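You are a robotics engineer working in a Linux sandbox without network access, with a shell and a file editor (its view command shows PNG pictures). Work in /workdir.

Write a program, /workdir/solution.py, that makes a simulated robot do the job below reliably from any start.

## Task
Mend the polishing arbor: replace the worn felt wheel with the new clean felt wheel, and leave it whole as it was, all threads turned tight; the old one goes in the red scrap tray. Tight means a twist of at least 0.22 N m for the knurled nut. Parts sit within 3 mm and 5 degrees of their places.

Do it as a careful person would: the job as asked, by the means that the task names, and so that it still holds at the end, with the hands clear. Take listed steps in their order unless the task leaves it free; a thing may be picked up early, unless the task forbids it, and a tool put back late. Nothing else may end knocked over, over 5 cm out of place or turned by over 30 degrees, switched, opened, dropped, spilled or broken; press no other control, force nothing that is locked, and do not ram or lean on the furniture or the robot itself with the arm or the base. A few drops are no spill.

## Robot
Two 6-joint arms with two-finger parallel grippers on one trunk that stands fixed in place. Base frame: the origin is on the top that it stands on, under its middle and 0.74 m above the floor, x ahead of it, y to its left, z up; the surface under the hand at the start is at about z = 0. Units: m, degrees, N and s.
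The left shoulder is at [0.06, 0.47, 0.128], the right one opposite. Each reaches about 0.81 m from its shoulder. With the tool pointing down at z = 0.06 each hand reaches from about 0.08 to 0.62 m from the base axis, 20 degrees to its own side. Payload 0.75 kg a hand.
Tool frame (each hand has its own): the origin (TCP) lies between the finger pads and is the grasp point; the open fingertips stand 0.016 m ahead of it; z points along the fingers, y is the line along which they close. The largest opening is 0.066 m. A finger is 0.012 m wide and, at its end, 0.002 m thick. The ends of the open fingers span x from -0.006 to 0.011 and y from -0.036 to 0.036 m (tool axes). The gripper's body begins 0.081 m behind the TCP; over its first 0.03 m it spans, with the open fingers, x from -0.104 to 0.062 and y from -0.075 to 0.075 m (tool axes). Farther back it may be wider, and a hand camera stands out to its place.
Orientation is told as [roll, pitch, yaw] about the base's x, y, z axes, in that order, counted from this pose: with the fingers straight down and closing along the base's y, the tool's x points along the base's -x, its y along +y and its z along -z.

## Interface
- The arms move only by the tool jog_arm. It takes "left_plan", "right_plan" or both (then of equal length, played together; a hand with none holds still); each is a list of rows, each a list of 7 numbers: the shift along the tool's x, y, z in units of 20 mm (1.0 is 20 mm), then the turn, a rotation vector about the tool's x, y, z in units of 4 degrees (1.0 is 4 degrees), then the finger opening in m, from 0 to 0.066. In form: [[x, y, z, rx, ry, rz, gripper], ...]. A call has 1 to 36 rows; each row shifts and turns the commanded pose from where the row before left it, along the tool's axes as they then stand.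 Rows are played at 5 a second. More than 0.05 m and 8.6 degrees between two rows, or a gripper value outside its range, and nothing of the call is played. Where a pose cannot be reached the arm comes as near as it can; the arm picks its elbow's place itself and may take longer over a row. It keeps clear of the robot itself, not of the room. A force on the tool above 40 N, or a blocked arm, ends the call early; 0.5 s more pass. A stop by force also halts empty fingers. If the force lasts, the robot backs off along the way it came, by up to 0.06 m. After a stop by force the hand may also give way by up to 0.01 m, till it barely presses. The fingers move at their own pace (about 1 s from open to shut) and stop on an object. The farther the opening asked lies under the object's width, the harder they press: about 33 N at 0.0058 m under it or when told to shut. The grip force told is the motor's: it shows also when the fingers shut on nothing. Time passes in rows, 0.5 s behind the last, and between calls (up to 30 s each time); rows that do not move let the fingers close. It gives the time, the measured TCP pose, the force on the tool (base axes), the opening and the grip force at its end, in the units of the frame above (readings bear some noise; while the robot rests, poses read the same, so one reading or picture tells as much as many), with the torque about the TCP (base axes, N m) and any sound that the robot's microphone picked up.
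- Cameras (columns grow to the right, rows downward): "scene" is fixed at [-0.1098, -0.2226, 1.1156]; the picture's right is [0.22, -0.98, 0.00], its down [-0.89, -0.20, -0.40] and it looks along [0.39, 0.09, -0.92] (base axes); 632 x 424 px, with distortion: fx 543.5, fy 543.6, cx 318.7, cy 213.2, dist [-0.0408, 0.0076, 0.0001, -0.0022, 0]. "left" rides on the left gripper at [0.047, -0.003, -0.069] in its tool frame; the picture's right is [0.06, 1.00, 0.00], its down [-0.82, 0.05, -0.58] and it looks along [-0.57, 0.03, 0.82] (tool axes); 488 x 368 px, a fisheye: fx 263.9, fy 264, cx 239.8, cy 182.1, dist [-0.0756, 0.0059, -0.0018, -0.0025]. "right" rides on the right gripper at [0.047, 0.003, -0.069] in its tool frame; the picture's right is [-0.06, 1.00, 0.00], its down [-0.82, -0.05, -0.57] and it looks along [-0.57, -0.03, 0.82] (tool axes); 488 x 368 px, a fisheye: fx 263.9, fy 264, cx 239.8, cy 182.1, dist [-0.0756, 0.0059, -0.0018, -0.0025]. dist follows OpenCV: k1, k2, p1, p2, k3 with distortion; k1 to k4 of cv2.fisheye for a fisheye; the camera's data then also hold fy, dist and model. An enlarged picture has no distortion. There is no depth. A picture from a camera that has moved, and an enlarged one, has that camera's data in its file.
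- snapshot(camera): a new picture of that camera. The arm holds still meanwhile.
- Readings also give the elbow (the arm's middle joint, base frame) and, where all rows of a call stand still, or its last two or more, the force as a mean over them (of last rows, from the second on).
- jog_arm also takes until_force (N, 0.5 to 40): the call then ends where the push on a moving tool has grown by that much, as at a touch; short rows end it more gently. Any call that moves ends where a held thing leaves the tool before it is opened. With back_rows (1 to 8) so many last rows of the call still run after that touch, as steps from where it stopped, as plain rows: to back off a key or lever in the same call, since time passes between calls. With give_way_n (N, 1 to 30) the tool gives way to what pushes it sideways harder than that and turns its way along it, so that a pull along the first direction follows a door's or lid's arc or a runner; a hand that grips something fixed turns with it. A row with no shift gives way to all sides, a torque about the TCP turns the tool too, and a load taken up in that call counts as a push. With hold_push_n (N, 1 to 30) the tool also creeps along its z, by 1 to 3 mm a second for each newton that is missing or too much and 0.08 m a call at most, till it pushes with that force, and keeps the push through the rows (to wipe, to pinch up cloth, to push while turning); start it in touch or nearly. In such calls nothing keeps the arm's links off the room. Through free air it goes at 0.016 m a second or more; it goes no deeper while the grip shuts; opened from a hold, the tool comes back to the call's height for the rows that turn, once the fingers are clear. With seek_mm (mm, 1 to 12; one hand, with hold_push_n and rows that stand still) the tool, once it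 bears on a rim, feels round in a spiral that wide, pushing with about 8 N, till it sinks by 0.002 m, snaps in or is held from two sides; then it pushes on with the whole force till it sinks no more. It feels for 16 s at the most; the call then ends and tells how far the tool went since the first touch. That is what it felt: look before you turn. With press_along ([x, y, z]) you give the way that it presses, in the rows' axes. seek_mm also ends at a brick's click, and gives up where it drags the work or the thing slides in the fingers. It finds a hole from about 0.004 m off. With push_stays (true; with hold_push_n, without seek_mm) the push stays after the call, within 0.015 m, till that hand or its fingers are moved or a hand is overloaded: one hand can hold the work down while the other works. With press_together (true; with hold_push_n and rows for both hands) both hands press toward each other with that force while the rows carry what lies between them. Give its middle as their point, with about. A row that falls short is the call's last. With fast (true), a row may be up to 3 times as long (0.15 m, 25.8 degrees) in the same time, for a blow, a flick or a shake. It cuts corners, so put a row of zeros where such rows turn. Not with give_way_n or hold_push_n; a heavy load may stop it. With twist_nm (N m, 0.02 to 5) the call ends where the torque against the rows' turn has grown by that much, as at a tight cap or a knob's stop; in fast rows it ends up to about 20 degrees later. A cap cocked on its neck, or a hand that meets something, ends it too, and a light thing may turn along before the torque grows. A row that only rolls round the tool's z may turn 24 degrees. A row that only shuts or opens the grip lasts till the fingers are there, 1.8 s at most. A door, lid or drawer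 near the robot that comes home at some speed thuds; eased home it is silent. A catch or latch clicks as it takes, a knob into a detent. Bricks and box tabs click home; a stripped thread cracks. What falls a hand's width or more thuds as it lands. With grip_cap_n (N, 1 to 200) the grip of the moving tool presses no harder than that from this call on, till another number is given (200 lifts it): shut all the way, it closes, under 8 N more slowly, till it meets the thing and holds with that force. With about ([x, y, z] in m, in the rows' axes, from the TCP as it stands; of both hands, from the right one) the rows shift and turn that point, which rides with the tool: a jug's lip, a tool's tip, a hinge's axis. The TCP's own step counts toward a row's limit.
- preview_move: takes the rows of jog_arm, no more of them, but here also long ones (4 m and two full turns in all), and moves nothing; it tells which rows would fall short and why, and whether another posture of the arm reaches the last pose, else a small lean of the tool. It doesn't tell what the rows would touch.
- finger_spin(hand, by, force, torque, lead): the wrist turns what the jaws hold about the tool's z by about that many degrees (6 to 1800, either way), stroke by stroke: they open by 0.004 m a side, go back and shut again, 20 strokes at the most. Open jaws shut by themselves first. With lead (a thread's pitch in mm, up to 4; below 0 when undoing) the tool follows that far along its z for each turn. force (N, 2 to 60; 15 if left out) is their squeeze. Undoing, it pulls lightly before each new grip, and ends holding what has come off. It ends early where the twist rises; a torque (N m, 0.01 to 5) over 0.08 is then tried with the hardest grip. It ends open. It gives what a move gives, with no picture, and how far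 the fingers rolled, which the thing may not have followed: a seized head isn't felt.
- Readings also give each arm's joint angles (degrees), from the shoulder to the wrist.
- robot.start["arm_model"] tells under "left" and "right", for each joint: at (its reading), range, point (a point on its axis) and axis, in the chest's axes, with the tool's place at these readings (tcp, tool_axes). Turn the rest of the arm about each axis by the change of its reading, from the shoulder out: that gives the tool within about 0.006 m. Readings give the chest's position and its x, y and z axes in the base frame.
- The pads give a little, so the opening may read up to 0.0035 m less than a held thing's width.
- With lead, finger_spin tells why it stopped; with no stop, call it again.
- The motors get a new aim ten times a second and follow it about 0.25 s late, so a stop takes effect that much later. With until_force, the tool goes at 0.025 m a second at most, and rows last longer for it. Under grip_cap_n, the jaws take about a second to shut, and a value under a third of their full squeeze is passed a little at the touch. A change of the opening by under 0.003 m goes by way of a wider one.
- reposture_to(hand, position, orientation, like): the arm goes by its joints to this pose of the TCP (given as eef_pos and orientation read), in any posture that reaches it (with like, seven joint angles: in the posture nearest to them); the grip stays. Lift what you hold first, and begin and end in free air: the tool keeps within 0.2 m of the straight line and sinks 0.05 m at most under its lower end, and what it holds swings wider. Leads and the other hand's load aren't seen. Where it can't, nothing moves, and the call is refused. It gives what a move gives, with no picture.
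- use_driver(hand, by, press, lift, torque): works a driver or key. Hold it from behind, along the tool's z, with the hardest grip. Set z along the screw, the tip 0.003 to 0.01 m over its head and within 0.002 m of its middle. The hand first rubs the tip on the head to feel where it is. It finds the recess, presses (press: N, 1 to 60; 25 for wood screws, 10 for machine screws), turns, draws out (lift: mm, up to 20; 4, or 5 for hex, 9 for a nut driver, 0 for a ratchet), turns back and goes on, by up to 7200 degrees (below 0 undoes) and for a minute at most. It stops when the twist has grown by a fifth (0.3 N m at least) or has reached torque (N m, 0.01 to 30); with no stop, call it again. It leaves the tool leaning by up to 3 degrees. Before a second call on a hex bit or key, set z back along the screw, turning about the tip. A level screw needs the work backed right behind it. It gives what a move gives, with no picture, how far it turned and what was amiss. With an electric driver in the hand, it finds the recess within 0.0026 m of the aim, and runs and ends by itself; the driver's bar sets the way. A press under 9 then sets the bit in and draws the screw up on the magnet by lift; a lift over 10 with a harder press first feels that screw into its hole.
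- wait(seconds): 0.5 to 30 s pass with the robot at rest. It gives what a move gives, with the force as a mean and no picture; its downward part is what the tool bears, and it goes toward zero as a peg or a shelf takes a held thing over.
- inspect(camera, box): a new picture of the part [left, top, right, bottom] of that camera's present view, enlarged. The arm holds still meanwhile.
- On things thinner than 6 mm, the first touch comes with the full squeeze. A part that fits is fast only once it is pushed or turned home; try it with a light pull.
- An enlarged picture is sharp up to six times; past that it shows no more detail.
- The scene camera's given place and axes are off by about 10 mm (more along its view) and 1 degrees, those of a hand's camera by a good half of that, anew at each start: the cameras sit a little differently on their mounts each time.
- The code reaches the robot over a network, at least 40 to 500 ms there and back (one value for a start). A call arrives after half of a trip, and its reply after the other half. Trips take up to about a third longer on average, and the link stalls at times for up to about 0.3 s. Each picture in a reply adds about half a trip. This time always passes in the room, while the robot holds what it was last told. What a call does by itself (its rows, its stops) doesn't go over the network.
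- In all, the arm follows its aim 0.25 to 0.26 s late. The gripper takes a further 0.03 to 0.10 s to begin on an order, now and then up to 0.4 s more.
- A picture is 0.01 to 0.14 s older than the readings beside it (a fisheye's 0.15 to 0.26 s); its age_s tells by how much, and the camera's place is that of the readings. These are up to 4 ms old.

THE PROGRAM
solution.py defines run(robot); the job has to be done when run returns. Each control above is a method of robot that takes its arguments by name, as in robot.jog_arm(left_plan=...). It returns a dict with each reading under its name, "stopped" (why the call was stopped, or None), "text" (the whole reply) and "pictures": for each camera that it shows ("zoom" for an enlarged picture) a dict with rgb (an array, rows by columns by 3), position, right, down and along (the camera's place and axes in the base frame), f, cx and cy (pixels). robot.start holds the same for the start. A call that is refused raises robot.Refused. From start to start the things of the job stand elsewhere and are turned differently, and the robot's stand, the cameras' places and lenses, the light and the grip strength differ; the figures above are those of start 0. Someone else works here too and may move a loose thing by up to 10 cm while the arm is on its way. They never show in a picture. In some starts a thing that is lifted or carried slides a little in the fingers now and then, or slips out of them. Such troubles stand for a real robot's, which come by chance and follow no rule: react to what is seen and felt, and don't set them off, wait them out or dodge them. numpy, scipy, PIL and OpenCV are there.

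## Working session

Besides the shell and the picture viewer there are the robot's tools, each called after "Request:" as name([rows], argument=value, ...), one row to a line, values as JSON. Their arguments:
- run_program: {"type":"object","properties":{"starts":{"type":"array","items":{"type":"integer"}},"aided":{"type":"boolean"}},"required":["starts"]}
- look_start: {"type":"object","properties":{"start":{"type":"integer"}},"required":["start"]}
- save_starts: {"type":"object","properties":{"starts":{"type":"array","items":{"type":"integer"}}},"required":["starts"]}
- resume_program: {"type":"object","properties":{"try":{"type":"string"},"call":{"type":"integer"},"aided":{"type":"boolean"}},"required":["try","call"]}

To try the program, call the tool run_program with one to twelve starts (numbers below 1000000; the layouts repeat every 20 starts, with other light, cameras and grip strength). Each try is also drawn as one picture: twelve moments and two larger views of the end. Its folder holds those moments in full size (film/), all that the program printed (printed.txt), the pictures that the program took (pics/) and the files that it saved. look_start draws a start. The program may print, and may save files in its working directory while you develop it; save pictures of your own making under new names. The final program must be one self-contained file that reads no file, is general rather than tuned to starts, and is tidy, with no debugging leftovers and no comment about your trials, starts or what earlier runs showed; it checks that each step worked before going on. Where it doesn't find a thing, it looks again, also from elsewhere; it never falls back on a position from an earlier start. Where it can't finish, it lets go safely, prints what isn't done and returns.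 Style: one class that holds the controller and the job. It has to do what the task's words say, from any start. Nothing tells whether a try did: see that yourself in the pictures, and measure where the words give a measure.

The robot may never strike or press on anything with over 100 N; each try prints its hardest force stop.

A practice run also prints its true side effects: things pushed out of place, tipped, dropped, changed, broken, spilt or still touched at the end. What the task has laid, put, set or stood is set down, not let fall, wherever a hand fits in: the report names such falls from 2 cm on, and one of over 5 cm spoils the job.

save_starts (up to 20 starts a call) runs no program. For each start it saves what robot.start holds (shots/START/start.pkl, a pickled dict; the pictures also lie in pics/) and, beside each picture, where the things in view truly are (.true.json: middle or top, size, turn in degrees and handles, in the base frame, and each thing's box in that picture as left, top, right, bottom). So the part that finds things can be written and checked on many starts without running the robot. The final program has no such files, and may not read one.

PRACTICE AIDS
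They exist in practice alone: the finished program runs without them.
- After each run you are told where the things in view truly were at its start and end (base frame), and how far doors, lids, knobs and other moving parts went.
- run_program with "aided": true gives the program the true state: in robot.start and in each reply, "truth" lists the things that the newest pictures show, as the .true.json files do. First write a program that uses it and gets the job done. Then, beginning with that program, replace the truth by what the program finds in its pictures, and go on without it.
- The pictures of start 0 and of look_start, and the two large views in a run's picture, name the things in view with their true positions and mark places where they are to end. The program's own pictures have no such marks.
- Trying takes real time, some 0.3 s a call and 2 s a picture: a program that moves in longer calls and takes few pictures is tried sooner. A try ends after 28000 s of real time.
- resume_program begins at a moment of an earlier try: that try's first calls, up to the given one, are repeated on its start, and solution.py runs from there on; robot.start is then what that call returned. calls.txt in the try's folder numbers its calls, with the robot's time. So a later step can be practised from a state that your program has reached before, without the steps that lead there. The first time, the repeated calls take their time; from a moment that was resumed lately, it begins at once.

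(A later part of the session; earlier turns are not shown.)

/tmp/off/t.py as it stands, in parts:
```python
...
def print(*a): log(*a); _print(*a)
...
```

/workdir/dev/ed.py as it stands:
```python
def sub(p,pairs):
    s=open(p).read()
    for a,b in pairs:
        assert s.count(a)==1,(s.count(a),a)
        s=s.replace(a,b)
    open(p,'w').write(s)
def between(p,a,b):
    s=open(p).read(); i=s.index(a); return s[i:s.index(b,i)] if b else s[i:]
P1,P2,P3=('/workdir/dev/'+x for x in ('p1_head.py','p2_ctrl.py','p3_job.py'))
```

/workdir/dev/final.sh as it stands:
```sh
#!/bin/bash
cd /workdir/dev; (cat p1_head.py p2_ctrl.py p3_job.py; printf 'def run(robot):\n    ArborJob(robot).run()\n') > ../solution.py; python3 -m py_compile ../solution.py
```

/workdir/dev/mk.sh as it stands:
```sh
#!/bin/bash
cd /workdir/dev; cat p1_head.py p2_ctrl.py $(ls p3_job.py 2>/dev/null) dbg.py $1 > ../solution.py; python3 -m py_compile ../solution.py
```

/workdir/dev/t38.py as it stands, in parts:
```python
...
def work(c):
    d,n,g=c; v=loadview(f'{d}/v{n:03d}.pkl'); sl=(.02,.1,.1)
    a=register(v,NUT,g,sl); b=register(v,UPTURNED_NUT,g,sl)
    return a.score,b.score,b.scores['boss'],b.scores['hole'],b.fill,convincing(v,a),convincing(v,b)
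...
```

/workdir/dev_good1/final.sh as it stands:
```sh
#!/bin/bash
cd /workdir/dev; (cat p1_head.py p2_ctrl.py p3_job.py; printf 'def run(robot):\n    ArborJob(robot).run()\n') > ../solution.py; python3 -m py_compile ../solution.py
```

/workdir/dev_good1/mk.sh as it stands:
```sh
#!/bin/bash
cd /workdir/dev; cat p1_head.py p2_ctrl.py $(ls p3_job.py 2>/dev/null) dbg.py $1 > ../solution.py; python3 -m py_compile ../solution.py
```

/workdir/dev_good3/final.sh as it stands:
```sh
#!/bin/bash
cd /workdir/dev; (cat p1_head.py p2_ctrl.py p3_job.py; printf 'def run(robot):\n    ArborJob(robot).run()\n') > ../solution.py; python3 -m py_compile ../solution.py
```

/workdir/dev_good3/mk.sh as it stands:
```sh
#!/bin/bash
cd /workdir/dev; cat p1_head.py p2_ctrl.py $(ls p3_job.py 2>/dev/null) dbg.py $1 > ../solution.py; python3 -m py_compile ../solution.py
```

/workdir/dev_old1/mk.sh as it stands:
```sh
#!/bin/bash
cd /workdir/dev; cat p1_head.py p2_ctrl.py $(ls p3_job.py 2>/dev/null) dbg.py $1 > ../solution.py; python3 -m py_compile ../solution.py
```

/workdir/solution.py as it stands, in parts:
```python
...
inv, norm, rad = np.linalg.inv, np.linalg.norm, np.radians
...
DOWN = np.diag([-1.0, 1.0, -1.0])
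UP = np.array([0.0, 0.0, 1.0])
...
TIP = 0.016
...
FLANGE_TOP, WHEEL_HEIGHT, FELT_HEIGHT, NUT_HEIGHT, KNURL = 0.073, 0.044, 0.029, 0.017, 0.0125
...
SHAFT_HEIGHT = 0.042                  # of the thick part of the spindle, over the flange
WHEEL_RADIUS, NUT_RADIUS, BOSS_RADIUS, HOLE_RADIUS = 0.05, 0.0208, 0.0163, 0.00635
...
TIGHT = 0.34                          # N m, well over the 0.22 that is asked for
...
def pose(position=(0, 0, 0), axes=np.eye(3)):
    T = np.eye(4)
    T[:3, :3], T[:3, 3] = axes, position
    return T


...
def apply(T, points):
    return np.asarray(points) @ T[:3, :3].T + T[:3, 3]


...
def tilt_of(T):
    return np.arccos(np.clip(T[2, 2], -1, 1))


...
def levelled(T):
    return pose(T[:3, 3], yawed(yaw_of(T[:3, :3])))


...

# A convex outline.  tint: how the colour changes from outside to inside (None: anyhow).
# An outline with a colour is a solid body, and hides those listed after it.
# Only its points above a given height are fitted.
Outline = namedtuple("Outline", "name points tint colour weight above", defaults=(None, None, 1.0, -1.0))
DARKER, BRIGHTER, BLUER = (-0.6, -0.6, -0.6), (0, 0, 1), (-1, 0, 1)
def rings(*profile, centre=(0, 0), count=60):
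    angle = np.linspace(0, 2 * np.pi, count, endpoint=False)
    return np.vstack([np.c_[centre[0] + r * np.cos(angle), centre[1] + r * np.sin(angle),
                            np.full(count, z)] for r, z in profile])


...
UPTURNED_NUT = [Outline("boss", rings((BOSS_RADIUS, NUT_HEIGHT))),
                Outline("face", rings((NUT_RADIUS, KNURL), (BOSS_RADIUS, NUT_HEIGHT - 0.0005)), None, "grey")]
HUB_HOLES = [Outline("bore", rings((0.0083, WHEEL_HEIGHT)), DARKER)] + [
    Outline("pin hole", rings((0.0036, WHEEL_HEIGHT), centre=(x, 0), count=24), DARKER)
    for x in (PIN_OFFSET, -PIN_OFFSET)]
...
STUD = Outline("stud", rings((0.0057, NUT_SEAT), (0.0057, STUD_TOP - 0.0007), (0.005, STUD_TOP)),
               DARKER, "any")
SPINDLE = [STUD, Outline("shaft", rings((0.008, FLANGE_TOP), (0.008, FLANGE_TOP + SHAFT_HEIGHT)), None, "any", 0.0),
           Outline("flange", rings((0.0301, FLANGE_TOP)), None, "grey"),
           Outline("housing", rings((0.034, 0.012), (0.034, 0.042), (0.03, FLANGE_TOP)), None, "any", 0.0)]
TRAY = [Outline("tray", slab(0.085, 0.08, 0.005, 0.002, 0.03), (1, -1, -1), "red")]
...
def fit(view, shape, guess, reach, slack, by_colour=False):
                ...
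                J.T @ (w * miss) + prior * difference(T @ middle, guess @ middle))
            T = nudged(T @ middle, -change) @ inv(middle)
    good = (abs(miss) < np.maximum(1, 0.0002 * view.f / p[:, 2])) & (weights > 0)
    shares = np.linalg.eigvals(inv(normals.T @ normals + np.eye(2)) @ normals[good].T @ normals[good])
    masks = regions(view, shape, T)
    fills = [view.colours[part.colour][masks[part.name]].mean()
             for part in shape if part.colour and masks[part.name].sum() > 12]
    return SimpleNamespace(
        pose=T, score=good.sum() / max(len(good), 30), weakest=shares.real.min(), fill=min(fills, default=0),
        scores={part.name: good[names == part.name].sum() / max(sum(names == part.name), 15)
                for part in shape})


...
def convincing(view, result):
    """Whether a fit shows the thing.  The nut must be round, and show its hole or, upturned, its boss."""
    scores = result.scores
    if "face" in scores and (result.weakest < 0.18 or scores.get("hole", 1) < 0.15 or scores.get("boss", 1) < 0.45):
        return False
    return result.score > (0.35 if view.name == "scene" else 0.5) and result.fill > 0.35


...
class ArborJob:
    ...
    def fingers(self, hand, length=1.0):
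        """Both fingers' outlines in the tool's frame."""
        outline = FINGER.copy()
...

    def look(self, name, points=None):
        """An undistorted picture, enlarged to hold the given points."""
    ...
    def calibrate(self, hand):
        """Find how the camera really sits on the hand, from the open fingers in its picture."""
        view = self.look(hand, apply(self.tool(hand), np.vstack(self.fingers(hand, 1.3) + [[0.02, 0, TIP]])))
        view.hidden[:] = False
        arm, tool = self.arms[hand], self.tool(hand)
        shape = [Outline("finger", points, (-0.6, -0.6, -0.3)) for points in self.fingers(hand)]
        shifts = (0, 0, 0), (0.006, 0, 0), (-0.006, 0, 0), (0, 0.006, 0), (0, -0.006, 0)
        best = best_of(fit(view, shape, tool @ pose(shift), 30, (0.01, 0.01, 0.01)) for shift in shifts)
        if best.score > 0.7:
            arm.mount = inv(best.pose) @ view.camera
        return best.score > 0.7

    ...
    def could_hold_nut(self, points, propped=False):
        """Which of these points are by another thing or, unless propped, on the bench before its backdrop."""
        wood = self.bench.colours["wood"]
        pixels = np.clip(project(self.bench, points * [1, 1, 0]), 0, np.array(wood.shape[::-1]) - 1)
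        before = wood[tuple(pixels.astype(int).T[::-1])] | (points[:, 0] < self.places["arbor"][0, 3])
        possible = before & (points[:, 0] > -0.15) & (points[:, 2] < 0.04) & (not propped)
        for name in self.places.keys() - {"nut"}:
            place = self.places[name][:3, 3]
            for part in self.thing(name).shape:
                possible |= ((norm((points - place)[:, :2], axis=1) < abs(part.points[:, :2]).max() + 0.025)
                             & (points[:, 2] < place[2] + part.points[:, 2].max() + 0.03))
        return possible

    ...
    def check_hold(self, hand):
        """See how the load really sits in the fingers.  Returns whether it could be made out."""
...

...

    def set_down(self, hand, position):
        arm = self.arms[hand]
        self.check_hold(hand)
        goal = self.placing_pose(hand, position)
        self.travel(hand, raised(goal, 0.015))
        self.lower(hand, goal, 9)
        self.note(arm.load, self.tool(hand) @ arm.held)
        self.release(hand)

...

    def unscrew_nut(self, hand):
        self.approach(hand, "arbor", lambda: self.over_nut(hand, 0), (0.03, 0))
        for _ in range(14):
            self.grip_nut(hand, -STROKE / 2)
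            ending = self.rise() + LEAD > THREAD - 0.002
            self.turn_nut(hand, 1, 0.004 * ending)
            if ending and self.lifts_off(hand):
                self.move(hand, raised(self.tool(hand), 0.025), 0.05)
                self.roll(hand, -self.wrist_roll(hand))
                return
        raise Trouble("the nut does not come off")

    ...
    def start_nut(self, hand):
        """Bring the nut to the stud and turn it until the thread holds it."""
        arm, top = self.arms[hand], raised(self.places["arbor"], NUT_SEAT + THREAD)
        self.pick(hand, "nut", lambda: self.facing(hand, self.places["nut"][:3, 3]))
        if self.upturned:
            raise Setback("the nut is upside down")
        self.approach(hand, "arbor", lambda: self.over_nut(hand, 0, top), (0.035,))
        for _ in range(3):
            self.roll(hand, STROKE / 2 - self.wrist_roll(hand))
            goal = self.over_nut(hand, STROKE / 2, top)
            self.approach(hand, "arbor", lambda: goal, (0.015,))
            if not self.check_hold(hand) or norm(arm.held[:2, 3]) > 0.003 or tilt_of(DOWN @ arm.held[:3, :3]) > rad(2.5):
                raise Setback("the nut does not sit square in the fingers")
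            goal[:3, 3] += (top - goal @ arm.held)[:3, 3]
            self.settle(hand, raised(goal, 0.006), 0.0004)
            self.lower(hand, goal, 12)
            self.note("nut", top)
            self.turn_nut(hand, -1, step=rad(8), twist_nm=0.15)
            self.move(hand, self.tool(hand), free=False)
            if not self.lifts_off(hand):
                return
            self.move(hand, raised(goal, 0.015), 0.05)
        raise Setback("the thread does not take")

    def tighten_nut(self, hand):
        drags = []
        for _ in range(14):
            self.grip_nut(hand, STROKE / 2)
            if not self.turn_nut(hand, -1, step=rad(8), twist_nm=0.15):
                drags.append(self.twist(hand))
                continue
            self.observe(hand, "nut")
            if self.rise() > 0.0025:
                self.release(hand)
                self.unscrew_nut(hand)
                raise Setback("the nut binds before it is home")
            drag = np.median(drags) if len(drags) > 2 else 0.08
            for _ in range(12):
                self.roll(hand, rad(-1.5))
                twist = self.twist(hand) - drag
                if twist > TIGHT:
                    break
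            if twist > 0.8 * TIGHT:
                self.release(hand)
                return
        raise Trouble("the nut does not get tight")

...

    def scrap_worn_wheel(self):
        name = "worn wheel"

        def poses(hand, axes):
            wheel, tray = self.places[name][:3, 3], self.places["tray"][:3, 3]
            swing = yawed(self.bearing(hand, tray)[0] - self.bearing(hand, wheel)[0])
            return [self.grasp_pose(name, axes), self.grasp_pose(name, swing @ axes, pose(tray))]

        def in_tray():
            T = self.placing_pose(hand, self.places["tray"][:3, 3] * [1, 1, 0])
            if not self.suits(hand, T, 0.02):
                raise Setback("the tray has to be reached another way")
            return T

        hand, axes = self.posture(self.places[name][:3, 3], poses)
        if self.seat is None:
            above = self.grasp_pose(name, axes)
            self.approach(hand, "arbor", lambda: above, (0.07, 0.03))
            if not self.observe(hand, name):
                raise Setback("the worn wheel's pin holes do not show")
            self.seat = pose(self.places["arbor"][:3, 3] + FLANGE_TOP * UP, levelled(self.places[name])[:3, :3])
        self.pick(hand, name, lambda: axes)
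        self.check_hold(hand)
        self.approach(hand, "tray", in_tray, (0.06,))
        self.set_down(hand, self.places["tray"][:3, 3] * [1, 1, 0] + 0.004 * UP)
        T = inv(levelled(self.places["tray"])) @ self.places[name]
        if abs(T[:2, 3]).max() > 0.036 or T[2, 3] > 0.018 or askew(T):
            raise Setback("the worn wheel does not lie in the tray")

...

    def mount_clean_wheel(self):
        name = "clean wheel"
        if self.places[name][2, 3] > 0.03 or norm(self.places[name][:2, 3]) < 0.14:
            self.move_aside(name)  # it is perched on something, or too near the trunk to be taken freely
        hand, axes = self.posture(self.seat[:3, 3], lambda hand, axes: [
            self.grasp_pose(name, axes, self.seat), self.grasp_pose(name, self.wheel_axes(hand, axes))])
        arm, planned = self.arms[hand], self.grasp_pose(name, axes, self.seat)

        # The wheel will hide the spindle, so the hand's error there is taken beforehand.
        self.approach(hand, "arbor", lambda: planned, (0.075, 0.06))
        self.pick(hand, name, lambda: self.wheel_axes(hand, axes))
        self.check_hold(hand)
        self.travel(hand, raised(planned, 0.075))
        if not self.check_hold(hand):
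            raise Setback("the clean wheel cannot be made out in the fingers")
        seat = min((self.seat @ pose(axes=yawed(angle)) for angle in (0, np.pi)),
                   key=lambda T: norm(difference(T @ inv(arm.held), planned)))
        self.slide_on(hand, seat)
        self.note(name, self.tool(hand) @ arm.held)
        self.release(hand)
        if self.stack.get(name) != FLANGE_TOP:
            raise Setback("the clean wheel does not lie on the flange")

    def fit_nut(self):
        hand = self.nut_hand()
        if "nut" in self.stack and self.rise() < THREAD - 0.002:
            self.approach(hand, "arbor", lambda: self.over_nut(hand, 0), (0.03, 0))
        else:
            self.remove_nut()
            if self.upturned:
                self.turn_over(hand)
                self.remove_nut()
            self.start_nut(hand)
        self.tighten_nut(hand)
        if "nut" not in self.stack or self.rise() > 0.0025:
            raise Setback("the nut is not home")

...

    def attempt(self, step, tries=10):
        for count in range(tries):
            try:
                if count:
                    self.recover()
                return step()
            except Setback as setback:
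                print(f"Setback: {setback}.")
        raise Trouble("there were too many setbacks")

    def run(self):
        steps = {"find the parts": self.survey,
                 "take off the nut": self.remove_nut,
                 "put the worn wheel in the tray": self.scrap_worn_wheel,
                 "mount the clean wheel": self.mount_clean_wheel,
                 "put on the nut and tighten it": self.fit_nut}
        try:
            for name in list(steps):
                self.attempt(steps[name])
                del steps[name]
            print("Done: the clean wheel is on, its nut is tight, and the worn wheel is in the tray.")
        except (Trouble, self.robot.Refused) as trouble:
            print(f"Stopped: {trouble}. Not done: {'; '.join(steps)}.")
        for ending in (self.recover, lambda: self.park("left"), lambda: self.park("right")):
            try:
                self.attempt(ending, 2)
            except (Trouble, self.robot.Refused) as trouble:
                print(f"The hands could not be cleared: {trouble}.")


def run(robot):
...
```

```bash
cd /workdir/dev; python3 - <<'EOF'
from ed import *
sub(P1,[
('''# A convex outline.  tint: how the colour changes from outside to inside (None: anyhow).
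# An outline with a colour is a solid body, and hides those listed after it.
# Only its points above a given height are fitted.
''','''# A convex outline.  tint: how the colour changes from outside to inside (None: anyhow);
# colour: given for a solid body, which hides those listed after it; weight: how much its
# edges count in a fit; above: the height from which they count.
'''),
('''                Outline("face", rings((NUT_RADIUS, KNURL), (BOSS_RADIUS, NUT_HEIGHT - 0.0005)), None, "grey")]
''','''                Outline("face", rings((NUT_RADIUS, KNURL), (BOSS_RADIUS, NUT_HEIGHT - 0.0005)),
                        None, "grey")]
'''),
('''SPINDLE = [STUD, Outline("shaft", rings((0.008, FLANGE_TOP), (0.008, FLANGE_TOP + SHAFT_HEIGHT)), None, "any", 0.0),
''','''SPINDLE = [STUD,
           Outline("shaft", rings((0.008, FLANGE_TOP), (0.008, FLANGE_TOP + SHAFT_HEIGHT)), None, "any", 0.0),
'''),
('''        pose=T, score=good.sum() / max(len(good), 30), weakest=shares.real.min(), fill=min(fills, default=0),
''','''        pose=T, score=good.sum() / max(len(good), 30),
        weakest=shares.real.min(), fill=min(fills, default=0),
'''),
('''    if "face" in scores and (result.weakest < 0.18 or scores.get("hole", 1) < 0.15 or scores.get("boss", 1) < 0.45):
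''','''    if "face" in scores and (result.weakest < 0.18 or scores.get("hole", 1) < 0.15
                             or scores.get("boss", 1) < 0.45):
'''),
])
sub(P2,[
('''        view = self.look(hand, apply(self.tool(hand), np.vstack(self.fingers(hand, 1.3) + [[0.02, 0, TIP]])))
        view.hidden[:] = False
        arm, tool = self.arms[hand], self.tool(hand)
''','''        view = self.look(hand, apply(self.tool(hand), np.vstack([*self.fingers(hand, 1.3), [0.02, 0, TIP]])))
        view.hidden[:] = False
        arm, tool = self.arms[hand], self.tool(hand)
'''.replace('''        view = self.look(hand, apply(self.tool(hand), np.vstack([*self.fingers(hand, 1.3), [0.02, 0, TIP]])))
''','''        around = np.vstack([*self.fingers(hand, 1.3), [0.02, 0, TIP]])
        view = self.look(hand, apply(self.tool(hand), around))
''')),
])
sub(P3,[
('''        """Which of these points are by another thing or, unless propped, on the bench before its backdrop."""
''','''        """Which of these points are by another thing or, unless propped, on the open bench."""
'''),
('''            if not self.check_hold(hand) or norm(arm.held[:2, 3]) > 0.003 or tilt_of(DOWN @ arm.held[:3, :3]) > rad(2.5):
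''','''            if (not self.check_hold(hand) or norm(arm.held[:2, 3]) > 0.003
                    or tilt_of(DOWN @ arm.held[:3, :3]) > rad(2.5)):
'''),
('''            self.seat = pose(self.places["arbor"][:3, 3] + FLANGE_TOP * UP, levelled(self.places[name])[:3, :3])
''','''            self.seat = levelled(self.places[name])
            self.seat[:3, 3] = self.places["arbor"][:3, 3] + FLANGE_TOP * UP
'''),
('''    def set_down(self, hand, position):
''','''    def set_down(self, hand, position):
        """Stand the load at a position, letting go only once it bears."""
'''),
('''    def unscrew_nut(self, hand):
''','''    def unscrew_nut(self, hand):
        """Turn the nut up the thread, stroke by stroke, and lift it off."""
'''),
('''    def tighten_nut(self, hand):
''','''    def tighten_nut(self, hand):
        """Run the nut down to the wheel, then turn on until the twist beyond the wrist's drag is TIGHT."""
'''),
('''    def scrap_worn_wheel(self):
''','''    def scrap_worn_wheel(self):
        """Note from the worn wheel's holes how the pins stand, lift it off and set it in the tray."""
'''),
('''    def mount_clean_wheel(self):
''','''    def mount_clean_wheel(self):
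        """Take the clean wheel so that its holes meet the pins, and slide it down to the flange."""
'''),
('''    def fit_nut(self):
''','''    def fit_nut(self):
        """Start the nut on the stud, unless the thread already holds it, and tighten it."""
'''),
('''    def attempt(self, step, tries=10):
''','''    def attempt(self, step, tries=10):
        """Carry out a step, and begin it again after each setback."""
'''),
('''    def run(self):
''','''    def run(self):
        """Do the job, say how far it got, and leave the hands empty and clear of the work."""
'''),
('''print(f"The hands could not be cleared: {trouble}.")''','''print(f"While clearing the hands: {trouble}.")'''),
])
EOF
./final.sh; awk 'length>110' ../solution.py; grep -n "#" ../solution.py | cut -c1-150
```

```text
17:# The robot
25:PAD = np.array([0.001, 0, 0.009])     # the middle of the grip, in the tool's frame
26:REACH = 0.555                         # from shoulder to wrist, short of a straight elbow
27:BODY = (-0.104, -0.075, -0.25), (0.075, 0.075, -0.06)  # the gripper's body, in the tool's frame
30:ROOM = 0.014                          # what a finger needs beside it
31:CLEAR = 0.19                          # the TCP's height on the way from place to place
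32:# Places from which a hand looks about: a heading towards the middle, a distance from its
33:# shoulder, and how much farther round its camera faces.
37:# A finger's outline as the hand camera sees it; y counts from the finger's inner face.
41:# The parts
45:SHAFT_HEIGHT = 0.042                  # of the thick part of the spindle, over the flange
48:STROKE = rad(288)                     # one turn of the wrist
49:LEAD = 0.00175 * STROKE / (2 * np.pi)  # and how far it moves the nut
50:TIGHT = 0.34                          # N m, well over the 0.22 that is asked for
52:# The bench
54:WOOD = np.array([140.0, 113.0, 81.0])  # its colour, by which pictures are balanced
55:GLARE = 240                           # brighter pixels have lost their colour
66:# ---------------------------------------------------------------- poses
130:# ---------------------------------------------------------------- shapes
132:# A convex outline.  tint: how the colour changes from outside to inside (None: anyhow);
133:# colour: given for a solid body, which hides those listed after it; weight: how much its
134:# edges count in a fit; above: the height from which they count.
190:# marker: the part whose colour gives the thing away; floor: the height that the fingertips
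191:# come down to; width: the gap between the fingers that hold it; perches: heights at which
192:# it can rest on the spindle.
201:# ---------------------------------------------------------------- pictures
249:    view.patches["pale"] = view.patches["dark"] = view.patches["grey"]  # shadows are no edges
457:            plain = middles[sights @ axes[:, 2] > least]  # neither edge on nor far off
480:        self.woods = {}               # the bench's colour as each camera sees it
482:        self.places = {}              # the poses of the things that are not in a hand
483:        self.stack = {"nut": NUT_SEAT, "worn wheel": FLANGE_TOP}  # what is on the spindle, how high
484:        self.seat = None              # a wheel's pose on the flange, with its holes on the pins
485:        self.upturned = False         # whether the nut last showed its underside
486:        self.bench = None             # a picture of the whole bench
487:        self.knocks = 0               # how often a hand has met something on its way
500:                load=None,            # the thing that it is handling
501:                held=None,            # that thing's pose in the tool's frame, while it is gripped
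502:                sag=np.zeros(6),      # by how much each joint's command has to lead it at rest
503:                error=np.zeros(6))    # from the tool's pose as read to its pose as seen
505:    # ------------------------------------------------------------ readings and the arm's model
564:    # ------------------------------------------------------------ motion
599:            if "out of reach" in self.now["text"]:  # the rows end there, and the arm holds its pose
643:    # ------------------------------------------------------------ cameras
662:        if not self.at_rest:  # pictures lag behind the readings
710:    # ------------------------------------------------------------ getting about
725:        # What stands behind the work may slope up from just beyond the thing.
780:    # ------------------------------------------------------------ finding things
939:    # ------------------------------------------------------------ handling
944:        if name == "nut" and askew(T):  # it is taken about its knurl, and stays askew in the fingers
1078:    # ------------------------------------------------------------ the nut
1146:        # The leaning hand needs the open bench between the shoulder and the trunk.
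1217:    # ------------------------------------------------------------ the job
1237:        # A hand knows better than the scene camera where the work is as a whole.
1312:            if tilt_of(wheel) > rad(4.5):  # it is wedged, and has to come off again
1327:            self.move_aside(name)  # it is perched on something, or too near the trunk to be taken freely
1332:        # The wheel will hide the spindle, so the hand's error there is taken beforehand.
```

```bash
cd /workdir/dev; tail -8 e15.py; ./mk.sh e15.py
```

```text
            print('INJECT',arm.load,'at',((p-arbor)*1e3).round(),'tilt %.0f'%np.degrees(tilt))
            arm.held=None; s.grip(hand,0.056); s.grip(hand,0)
            raise Setback('dropped on purpose')
        super().travel(hand,goal)
    def attempt(s,step,*a): 
        log('STEP',step.__name__); ArborJob.attempt(s,step,*(a or (14,))); a or s.save(step.__name__)
def run(robot):
    s=Drop(robot); s.setup(); s.run()
```

Request:
run_program(starts=[340,341,342,345,347,349,350,351,355,356,358,359], aided=true)

```text
start 340: the program ran to its end; ended at 636 s after 399 calls; force stops 0; side effects: none; picture: runs/050_start340/film.png
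truly, at the start (base frame, m): clean felt wheel middle [0.128, 0.16, 0.022], turned -9.0 degrees; knurled nut middle [0.305, 0.12, 0.126], turned -90.0 degrees; worn felt wheel middle [0.305, 0.12, 0.095], turned -90.0 degrees; felt scrap top [0.31, -0.11, 0.004], turned -93.0 degrees; red scrap tray middle [0.31, -0.11, 0.015], turned -93.0 degrees; leaflet middle [0.537, 0.221, 0.133], turned -86.0 degrees
truly, at the end (base frame, m): clean felt wheel middle [0.305, 0.12, 0.095], turned 91.0 degrees; knurled nut middle [0.305, 0.12, 0.126], turned -122.0 degrees; worn felt wheel middle [0.312, -0.113, 0.026], turned -102.0 degrees; felt scrap top [0.31, -0.111, 0.004], turned -93.0 degrees; leaflet middle [0.537, 0.221, 0.133], turned -86.0 degrees; red scrap tray middle [0.31, -0.111, 0.015], turned -93.0 degrees
Setback: the nut does not sit square in the fingers.
INJECT nut at [  0.  13. 190.] tilt 0
Setback: dropped on purpose.
Done: the clean wheel is on, its nut is tight, and the worn wheel is in the tray.

start 341: the program ran to its end; ended at 1171 s after 690 calls; force stops 0; side effects: felt nut was dropped, not set down; picture: runs/050_start341/film.png
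truly, at the start (base frame, m): clean felt wheel middle [0.343, 0.282, 0.022], turned 26.0 degrees; knurled nut middle [0.255, 0.07, 0.126], turned -90.0 degrees; worn felt wheel middle [0.255, 0.07, 0.095], turned -90.0 degrees; felt scrap top [0.26, -0.16, 0.004], turned -93.0 degrees; red scrap tray middle [0.26, -0.16, 0.015], turned -93.0 degrees; leaflet middle [0.549, 0.107, 0.133], turned -89.0 degrees
truly, at the end (base frame, m): clean felt wheel middle [0.255, 0.07, 0.095], turned -91.0 degrees; knurled nut middle [0.255, 0.07, 0.126], turned 57.0 degrees; worn felt wheel middle [0.261, -0.157, 0.026], turned -101.0 degrees; felt scrap top [0.26, -0.159, 0.004], turned -93.0 degrees; red scrap tray middle [0.26, -0.159, 0.015], turned -93.0 degrees; leaflet middle [0.549, 0.107, 0.133], turned -89.0 degrees
INJECT nut at [-51.  34. 190.] tilt 10
Setback: dropped on purpose.
Setback: the worn wheel slipped out of the fingers.
Setback: the clean wheel has to be taken another way.
INJECT nut at [ -9.   6. 190.] tilt 10
Setback: dropped on purpose.
INJECT nut at [-103.   85.  190.] tilt 10
Setback: dropped on purpose.
Setback: the nut has to be taken another way.
Setback: the nut slipped out of the fingers.
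Done: the clean wheel is on, its nut is tight, and the worn wheel is in the tray.

start 342: the program ran to its end; ended at 841 s after 568 calls; force stops 1, the hardest at 48 N; side effects: felt nut was dropped, not set down; picture: runs/050_start342/film.png
truly, at the start (base frame, m): clean felt wheel middle [0.218, 0.199, 0.022], turned -32.0 degrees; knurled nut middle [0.305, -0.03, 0.126], turned -90.0 degrees; worn felt wheel middle [0.305, -0.03, 0.095], turned -90.0 degrees; felt scrap top [0.31, -0.26, 0.004], turned -93.0 degrees; red scrap tray middle [0.31, -0.26, 0.015], turned -93.0 degrees; leaflet middle [0.578, -0.105, 0.133], turned -83.0 degrees
truly, at the end (base frame, m): clean felt wheel middle [0.305, -0.03, 0.095], turned -91.0 degrees; knurled nut middle [0.305, -0.03, 0.126], turned -147.0 degrees; worn felt wheel middle [0.297, -0.296, 0.026], turned -119.0 degrees; felt scrap top [0.293, -0.303, 0.004], turned -104.0 degrees; red scrap tray middle [0.293, -0.303, 0.015], turned -104.0 degrees; leaflet middle [0.578, -0.105, 0.133], turned -83.0 degrees
INJECT nut at [-15. -13. 190.] tilt 0
Setback: dropped on purpose.
Setback: the nut is upside down.
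INJECT nut at [-166. -161.  190.] tilt 10
Setback: dropped on purpose.
INJECT nut at [  1.   0. 190.] tilt 25
Setback: dropped on purpose.
Setback: the fingers did not shut on the nut.
Done: the clean wheel is on, its nut is tight, and the worn wheel is in the tray.

start 345: the program ran to its end; ended at 524 s after 392 calls; force stops 0; side effects: felt nut is still touched; felt nut was dropped, not set down; picture: runs/050_start345/film.png
truly, at the start (base frame, m): clean felt wheel middle [0.23, 0.154, 0.022], turned -129.0 degrees; knurled nut middle [0.205, -0.03, 0.126], turned -90.0 degrees; worn felt wheel middle [0.205, -0.03, 0.095], turned -90.0 degrees; felt scrap top [0.21, -0.26, 0.004], turned -93.0 degrees; leaflet middle [0.46, 0.096, 0.133], turned -80.0 degrees; red scrap tray middle [0.21, -0.26, 0.015], turned -93.0 degrees
truly, at the end (base frame, m): clean felt wheel middle [0.205, -0.03, 0.095], turned -90.0 degrees; knurled nut middle [0.303, -0.396, 0.228], turned 111.0 degrees; worn felt wheel middle [0.212, -0.255, 0.026], turned -107.0 degrees; felt scrap top [0.21, -0.26, 0.004], turned -93.0 degrees; red scrap tray middle [0.21, -0.26, 0.015], turned -93.0 degrees; leaflet middle [0.46, 0.096, 0.133], turned -80.0 degrees
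INJECT nut at [-29. -31. 190.] tilt 10
Setback: dropped on purpose.
INJECT nut at [-161. -128.  190.] tilt 0
Setback: dropped on purpose.
INJECT nut at [  2.   1. 190.] tilt 25
Setback: dropped on purpose.
Setback: the hand was stopped on its way.
Setback: the hand was stopped on its way.
Setback: the hand was stopped on its way.
Stopped: the hand was stopped on its way. Not done: put on the nut and tighten it.
While clearing the hands: the hand was stopped on its way.

start 347: the program ran to its end; ended at 759 s after 489 calls; force stops 0; side effects: felt nut was dropped, not set down; picture: runs/050_start347/film.png
truly, at the start (base frame, m): clean felt wheel middle [0.156, 0.314, 0.022], turned 44.0 degrees; knurled nut middle [0.255, 0.07, 0.126], turned -90.0 degrees; worn felt wheel middle [0.255, 0.07, 0.095], turned -90.0 degrees; felt scrap top [0.26, -0.16, 0.004], turned -93.0 degrees; leaflet middle [0.441, 0.186, 0.133], turned -94.0 degrees; red scrap tray middle [0.26, -0.16, 0.015], turned -93.0 degrees
truly, at the end (base frame, m): clean felt wheel middle [0.255, 0.07, 0.095], turned 90.0 degrees; knurled nut middle [0.255, 0.07, 0.126], turned 32.0 degrees; worn felt wheel middle [0.263, -0.158, 0.026], turned -103.0 degrees; felt scrap top [0.26, -0.159, 0.004], turned -93.0 degrees; leaflet middle [0.441, 0.186, 0.133], turned -94.0 degrees; red scrap tray middle [0.26, -0.159, 0.015], turned -93.0 degrees
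INJECT nut at [-31.  20. 190.] tilt 25
Setback: dropped on purpose.
INJECT nut at [-158.   32.  190.] tilt 10
Setback: dropped on purpose.
INJECT nut at [-170.   96.  190.] tilt 10
Setback: dropped on purpose.
Setback: the nut slipped out of the fingers.
Done: the clean wheel is on, its nut is tight, and the worn wheel is in the tray.

start 349: the program ran to its end; ended at 670 s after 434 calls; force stops 0; side effects: felt nut was dropped, not set down; picture: runs/050_start349/film.png
truly, at the start (base frame, m): clean felt wheel middle [0.338, 0.172, 0.022], turned -17.0 degrees; knurled nut middle [0.305, 0.02, 0.126], turned -90.0 degrees; worn felt wheel middle [0.305, 0.02, 0.095], turned -90.0 degrees; felt scrap top [0.31, -0.21, 0.004], turned -93.0 degrees; red scrap tray middle [0.31, -0.21, 0.015], turned -93.0 degrees; leaflet middle [0.559, 0.044, 0.133], turned -87.0 degrees
truly, at the end (base frame, m): clean felt wheel middle [0.305, 0.02, 0.095], turned -91.0 degrees; knurled nut middle [0.305, 0.02, 0.126], turned 148.0 degrees; worn felt wheel middle [0.314, -0.207, 0.026], turned -107.0 degrees; felt scrap top [0.312, -0.208, 0.004], turned -93.0 degrees; red scrap tray middle [0.312, -0.208, 0.015], turned -93.0 degrees
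INJECT nut at [-13.  13. 190.] tilt 25
Setback: dropped on purpose.
INJECT nut at [-160.  163.  190.] tilt 25
Setback: dropped on purpose.
INJECT nut at [-160.  126.  190.] tilt 10
Setback: dropped on purpose.
Done: the clean wheel is on, its nut is tight, and the worn wheel is in the tray.

start 350: the program ran to its end; ended at 869 s after 549 calls; force stops 0; side effects: felt nut was dropped, not set down; picture: runs/050_start350/film.png
truly, at the start (base frame, m): clean felt wheel middle [0.282, 0.21, 0.022], turned 117.0 degrees; knurled nut middle [0.255, -0.03, 0.126], turned -90.0 degrees; worn felt wheel middle [0.255, -0.03, 0.095], turned -90.0 degrees; felt scrap top [0.26, -0.26, 0.004], turned -93.0 degrees; red scrap tray middle [0.26, -0.26, 0.015], turned -93.0 degrees; leaflet middle [0.555, 0.012, 0.133], turned -84.0 degrees
truly, at the end (base frame, m): clean felt wheel middle [0.255, -0.03, 0.095], turned 89.0 degrees; knurled nut middle [0.255, -0.03, 0.126], turned 9.0 degrees; worn felt wheel middle [0.261, -0.259, 0.026], turned -110.0 degrees; felt scrap top [0.26, -0.26, 0.004], turned -93.0 degrees; red scrap tray middle [0.26, -0.26, 0.015], turned -93.0 degrees
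INJECT nut at [-73. -73. 190.] tilt 25
Setback: dropped on purpose.
INJECT nut at [-104.  -68.  190.] tilt 0
Setback: dropped on purpose.
INJECT nut at [-65. -66. 190.] tilt 25
Setback: dropped on purpose.
Setback: the nut is upside down.
Done: the clean wheel is on, its nut is tight, and the worn wheel is in the tray.

start 351: the program ran to its end; ended at 997 s after 600 calls; force stops 0; side effects: felt nut was dropped, not set down; picture: runs/050_start351/film.png
truly, at the start (base frame, m): clean felt wheel middle [0.185, 0.279, 0.022], turned 171.0 degrees; knurled nut middle [0.205, 0.07, 0.126], turned -90.0 degrees; worn felt wheel middle [0.205, 0.07, 0.095], turned -90.0 degrees; felt scrap top [0.21, -0.16, 0.004], turned -93.0 degrees; leaflet middle [0.487, 0.118, 0.133], turned -93.0 degrees
truly, at the end (base frame, m): clean felt wheel middle [0.205, 0.07, 0.095], turned 89.0 degrees; knurled nut middle [0.205, 0.07, 0.126], turned 146.0 degrees; worn felt wheel middle [0.211, -0.157, 0.026], turned -98.0 degrees; felt scrap top [0.211, -0.158, 0.004], turned -93.0 degrees; red scrap tray middle [0.211, -0.158, 0.015], turned -93.0 degrees; leaflet middle [0.487, 0.118, 0.133], turned -93.0 degrees
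Setback: the clean wheel slipped out of the fingers.
INJECT nut at [-52.  37. 190.] tilt 25
Setback: dropped on purpose.
INJECT nut at [-60. 209. 190.] tilt 0
Setback: dropped on purpose.
INJECT nut at [-115.  178.  190.] tilt 25
Setback: dropped on purpose.
Setback: the nut slipped out of the fingers.
Setback: the nut does not lie as it was put.
Done: the clean wheel is on, its nut is tight, and the worn wheel is in the tray.

start 355: the program ran to its end; ended at 176 s after 107 calls; force stops 0; side effects: none; picture: runs/050_start355/film.png
truly, at the start (base frame, m): clean felt wheel middle [0.106, 0.134, 0.022], turned -170.0 degrees; knurled nut middle [0.205, -0.03, 0.126], turned -90.0 degrees; worn felt wheel middle [0.205, -0.03, 0.095], turned -90.0 degrees; felt scrap top [0.21, -0.26, 0.004], turned -93.0 degrees; red scrap tray middle [0.21, -0.26, 0.015], turned -93.0 degrees; leaflet middle [0.482, 0.013, 0.133], turned -99.0 degrees
truly, at the end (base frame, m): clean felt wheel middle [0.106, 0.134, 0.022], turned -170.0 degrees; knurled nut middle [0.091, -0.073, 0.009], turned -153.0 degrees; worn felt wheel middle [0.205, -0.03, 0.095], turned -90.0 degrees; felt scrap top [0.21, -0.26, 0.004], turned -93.0 degrees; red scrap tray middle [0.21, -0.26, 0.015], turned -93.0 degrees
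INJECT nut at [-68. -71. 190.] tilt 25
Setback: dropped on purpose.
Stopped: the work is out of reach. Not done: take off the nut; put the worn wheel in the tray; mount the clean wheel; put on the nut and tighten it.

start 356: the program ran to its end; ended at 835 s after 546 calls; force stops 0; side effects: felt nut was dropped, not set down; picture: runs/050_start356/film.png
truly, at the start (base frame, m): clean felt wheel middle [0.396, 0.079, 0.022], turned 167.0 degrees; knurled nut middle [0.305, -0.03, 0.126], turned -90.0 degrees; worn felt wheel middle [0.305, -0.03, 0.095], turned -90.0 degrees; felt scrap top [0.31, -0.26, 0.004], turned -93.0 degrees; red scrap tray middle [0.31, -0.26, 0.015], turned -93.0 degrees; leaflet middle [0.595, -0.131, 0.133], turned -93.0 degrees
truly, at the end (base frame, m): clean felt wheel middle [0.305, -0.03, 0.095], turned -92.0 degrees; knurled nut middle [0.305, -0.03, 0.126], turned 152.0 degrees; worn felt wheel middle [0.311, -0.26, 0.026], turned -111.0 degrees; felt scrap top [0.31, -0.26, 0.004], turned -93.0 degrees; red scrap tray middle [0.31, -0.26, 0.015], turned -93.0 degrees; leaflet middle [0.595, -0.131, 0.133], turned -93.0 degrees
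INJECT nut at [-161. -156.  190.] tilt 0
Setback: dropped on purpose.
INJECT nut at [-24. -23. 190.] tilt 25
Setback: dropped on purpose.
Setback: the nut has to be taken another way.
INJECT nut at [-65. -62. 190.] tilt 10
Setback: dropped on purpose.
Setback: the nut does not sit square in the fingers.
Setback: the nut does not sit square in the fingers.
Setback: the nut does not sit square in the fingers.
Done: the clean wheel is on, its nut is tight, and the worn wheel is in the tray.

start 358: the program ran to its end; ended at 908 s after 612 calls; force stops 0; side effects: felt nut was dropped, not set down; picture: runs/050_start358/film.png
truly, at the start (base frame, m): clean felt wheel middle [0.188, 0.249, 0.022], turned 4.0 degrees; knurled nut middle [0.255, 0.02, 0.126], turned -90.0 degrees; worn felt wheel middle [0.255, 0.02, 0.095], turned -90.0 degrees; felt scrap top [0.26, -0.21, 0.004], turned -93.0 degrees; red scrap tray middle [0.26, -0.21, 0.015], turned -93.0 degrees; leaflet middle [0.539, 0.118, 0.133], turned -83.0 degrees
truly, at the end (base frame, m): clean felt wheel middle [0.255, 0.02, 0.095], turned -91.0 degrees; knurled nut middle [0.255, 0.02, 0.126], turned 34.0 degrees; worn felt wheel middle [0.259, -0.211, 0.026], turned -107.0 degrees; felt scrap top [0.26, -0.21, 0.004], turned -93.0 degrees; red scrap tray middle [0.26, -0.21, 0.015], turned -93.0 degrees; leaflet middle [0.539, 0.118, 0.133], turned -83.0 degrees
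INJECT nut at [-41.  31. 190.] tilt 10
Setback: dropped on purpose.
INJECT nut at [-257.  189.  190.] tilt 25
Setback: dropped on purpose.
INJECT nut at [-27.  19. 190.] tilt 25
Setback: dropped on purpose.
Done: the clean wheel is on, its nut is tight, and the worn wheel is in the tray.

start 359: the program ran to its end; ended at 747 s after 493 calls; force stops 0; side effects: felt nut was dropped, not set down; picture: runs/050_start359/film.png
truly, at the start (base frame, m): clean felt wheel middle [0.161, 0.236, 0.022], turned 43.0 degrees; knurled nut middle [0.205, 0.02, 0.126], turned -90.0 degrees; worn felt wheel middle [0.205, 0.02, 0.095], turned -90.0 degrees; felt scrap top [0.21, -0.21, 0.004], turned -93.0 degrees; leaflet middle [0.458, 0.117, 0.133], turned -78.0 degrees; red scrap tray middle [0.21, -0.21, 0.015], turned -93.0 degrees
truly, at the end (base frame, m): clean felt wheel middle [0.205, 0.02, 0.095], turned 90.0 degrees; knurled nut middle [0.205, 0.02, 0.126], turned -145.0 degrees; worn felt wheel middle [0.215, -0.214, 0.026], turned -104.0 degrees; felt scrap top [0.21, -0.21, 0.004], turned -93.0 degrees; red scrap tray middle [0.21, -0.21, 0.015], turned -93.0 degrees; leaflet middle [0.458, 0.117, 0.133], turned -78.0 degrees
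INJECT nut at [-46.  38. 190.] tilt 10
Setback: dropped on purpose.
INJECT nut at [-180.   76.  190.] tilt 0
Setback: dropped on purpose.
Setback: the nut is upside down.
INJECT nut at [-165.  181.  190.] tilt 0
Setback: dropped on purpose.
Done: the clean wheel is on, its nut is tight, and the worn wheel is in the tray.
```

```bash
cd /workdir; F() { grep -v "CREEP\|== saved\|fit v" runs/050_start$1/log.txt | sed -e "s/.*'centre': \(\[[^]]*\]\).*'tilt': \([0-9]*\).*/   T \1 \2/; s/jog_ar //; s/ M -\?[0-9.]*//; s/head pan, tilt: [^]]*]//; s/out of reach, approached as far as the arm can//"; }; echo == 345; F 345 | tail -36 | cut -c1-250; echo == 342; F 342 | grep -B14 -A8 "force" | cut -c1-250 | head -60
```

```text
== 345
NOTE nut [ 82.  -72.3  -0.6] tilt 1.5 yaw -18.4  UPTURNED
   T [0.076, -0.069, 0.009] 180
#359 483s r 3  [ 81.1 -75.   32.9] [1.4, -39.7, 86.5] F [0.3, 2.8, -1.6] g 0.0659 0.1 right hand : row 1 (row 1: the arm can't take that pose from this posture; short by 0.019 m and 3.0 degrees)
Setback: the hand was stopped on its way.
RECOVER
#360 484s r 3  [ 80.2 -74.9  35.6] [1.4, -39.9, 86.8] F [1.7, 4.7, -3.3] g 0.0659 0.0 right hand : row 1 (row 1: the arm can't take that pose from this posture; short by 0.018 m and 3.0 degrees)
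Setback: the hand was stopped on its way.
RECOVER
#361 486s r 3  [ 80.5 -74.6  37. ] [1.2, -40.1, 87.1] F [2.2, 4.4, -2.8] g 0.0659 0.1 right hand : row 1 (row 1: the arm can't take that pose from this posture; short by 0.018 m and 2.0 degrees)
Setback: the hand was stopped on its way.
RECOVER
#362 487s r 3  [ 77.6 -76.6  95.3] [1.9, -40.3, 96.5] F [-0.3, 0.2, -5.2] g 0.0659 0.0 
NOTE nut [ 80.6 -69.3   0. ] tilt 1.0 yaw -18.6  UPTURNED
   T [0.076, -0.069, 0.009] 180
#365 491s r 2  [ 81.1 -71.9  56.7] [0.3, -40.5, 97.7] F [0.1, 1.4, 2.0] g 0.0659 0.1 
NOTE nut [ 81.9 -69.7   0.2] tilt 1.2 yaw -15.7  UPTURNED
   T [0.076, -0.069, 0.009] 180
#368 494s r 2  [ 84.8 -76.5  23.2] [-0.3, -39.9, 97.1] F [-0.1, 0.5, 1.5] g 0.0659 0.0 
NOTE nut [ 82.5 -71.    0.4] tilt 1.5 yaw -15.7  UPTURNED
   T [0.076, -0.069, 0.009] 180
#379 504s r 3  [ 82.7 -75.7  23.1] [-0.1, -40.8, 97.4] F [0.3, 1.4, 0.1] g 0.0409 32.8 
#380 507s r 11  [ 72.8 -79.2  88.1] [2.2, -40.3, 97.6] F [-1.3, 1.1, -7.0] g 0.0409 33.4 
#381 508s r 3  [ 73.1 -89.   87.6] [4.2, -38.7, 86.0] F [0.4, 9.2, -3.5] g 0.0409 32.7 
HOLD True nut mm  -0.3  -0.4  -0.5 deg  -1.3   0.1  -1.5 pos [10.2  0.1 20.1]
#385 512s r 3  [ 79.5 -89.   39.8] [1.5, -38.6, 86.5] F [1.9, 1.0, 0.9] g 0.0409 32.6 right hand : row 3 (row 3: the arm can't take that pose from this posture; short by 0.005 m and 0.0 degrees)
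Stopped: the hand was stopped on its way. Not done: put on the nut and tighten it.
STEP recover
RECOVER
#386 514s r 3  [ 76.7 -89.5  82.9] [4.1, -40.4, 85.1] F [-1.8, 1.0, -6.0] g 0.0409 33.1 
HOLD False nut mm   0.0   0.0   0.0 deg   0.0   0.0   0.0 pos [10.2  0.1 20.1]
#390 518s r 3  [ 75.  -83.3  56.6] [3.4, -41.3, 86.4] F [1.0, 0.6, -0.4] g 0.0409 33.3 right hand : row 3 (row 3: the arm can't take that pose from this posture; short by 0.018 m and 1.0 degrees)
While clearing the hands: the hand was stopped on its way.
STEP <lambda>
STEP <lambda>
#391 520s r 7  [ 65.9 -86.7 180.9] [5.9, -40.0, 86.2] F [0.6, 1.4, -6.5] g 0.0409 32.9 
#392 524s r 19  [ 306.9 -392.6  240.9] [6.0, 1.4, 18.3] F [-6.7, -1.5, -6.6] g 0.0409 32.6 
== 342
#314 449s r 11  [ 370.7 -147.9  193.9] [2.3, -20.4, 22.7] F [6.5, 8.4, 1.8] g 0.0654 0.1 
#315 451s r 6  [ 371.  -149.7   83.9] [2.2, -20.5, 22.3] F [0.1, 1.2, 3.1] g 0.0654 0.0 
NOTE nut [ 367.9 -147.2   -2.6] tilt 0.5 yaw 4.3  UPTURNED
   T [0.368, -0.147, 0.009] 180
#318 454s r 2  [ 364.8 -149.9   50.4] [2.6, -19.0, 22.5] F [1.4, 0.8, 4.0] g 0.0654 0.0 
NOTE nut [ 368.5 -148.2   -1.8] tilt 0.6 yaw 2.8  UPTURNED
   T [0.368, -0.147, 0.009] 180
#321 458s r 2  [ 368.2 -140.8   32.6] [3.2, -21.0, 24.1] F [0.2, 5.1, 15.9] g 0.0653 0.1 
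NOTE nut [ 368.9 -148.7   -1.5] tilt 0.7 yaw 2.9  UPTURNED
   T [0.368, -0.147, 0.009] 180
#324 462s r 2  [ 368.2 -140.2   31.1] [3.2, -21.7, 24.5] F [1.6, 6.7, 23.2] g 0.0653 0.1 
#325 463s r 2  [ 368.2 -141.2   31. ] [3.0, -21.5, 24.8] F [-1.2, 5.9, 25.9] g 0.0648 0.1 
#326 464s r 2  [ 367.7 -142.2   30.6] [2.8, -21.2, 24.9] F [-0.8, 4.8, 30.1] g 0.0645 0.1 
#327 465s r 2  [ 368.1 -142.7   30.3] [2.8, -21.1, 24.6] F [-1.6, 6.8, 35.7] g 0.0644 0.0 
#328 466s r 2  [ 367.8 -142.5   31.1] [3.0, -21.0, 24.5] F [-1.8, -0.8, 1.2] g 0.0653 0.0 stopped in row 2 (right hand): the force on the tool passed its limit at 48 N (the readings are from after the stop); the commanded pose is now the measured one
#329 467s r 3  [ 369.9 -144.3   31.2] [3.0, -21.0, 24.1] F [0.9, 0.6, 1.8] g 0.0293 32.8 
Setback: the fingers did not shut on the nut.
RECOVER
#330 468s r 2  [ 370.2 -145.    30.7] [4.2, -20.7, 21.6] F [-3.1, 3.7, 25.5] g 0.0289 33.7 
#331 470s r 3  [ 371.  -154.3   18.8] [3.3, -18.6, 20.4] F [-1.8, 3.1, 19.2] g 0.0653 0.2 
#332 472s r 5  [ 365.8 -178.8   22.8] [2.1, -12.7, 15.1] F [0.3, 1.3, -5.7] g 0.0661 0.1 
NOTE nut [ 372.6 -163.1   -2.2] tilt 0.5 yaw -16.0  UPTURNED
   T [0.373, -0.162, 0.009] 180
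```

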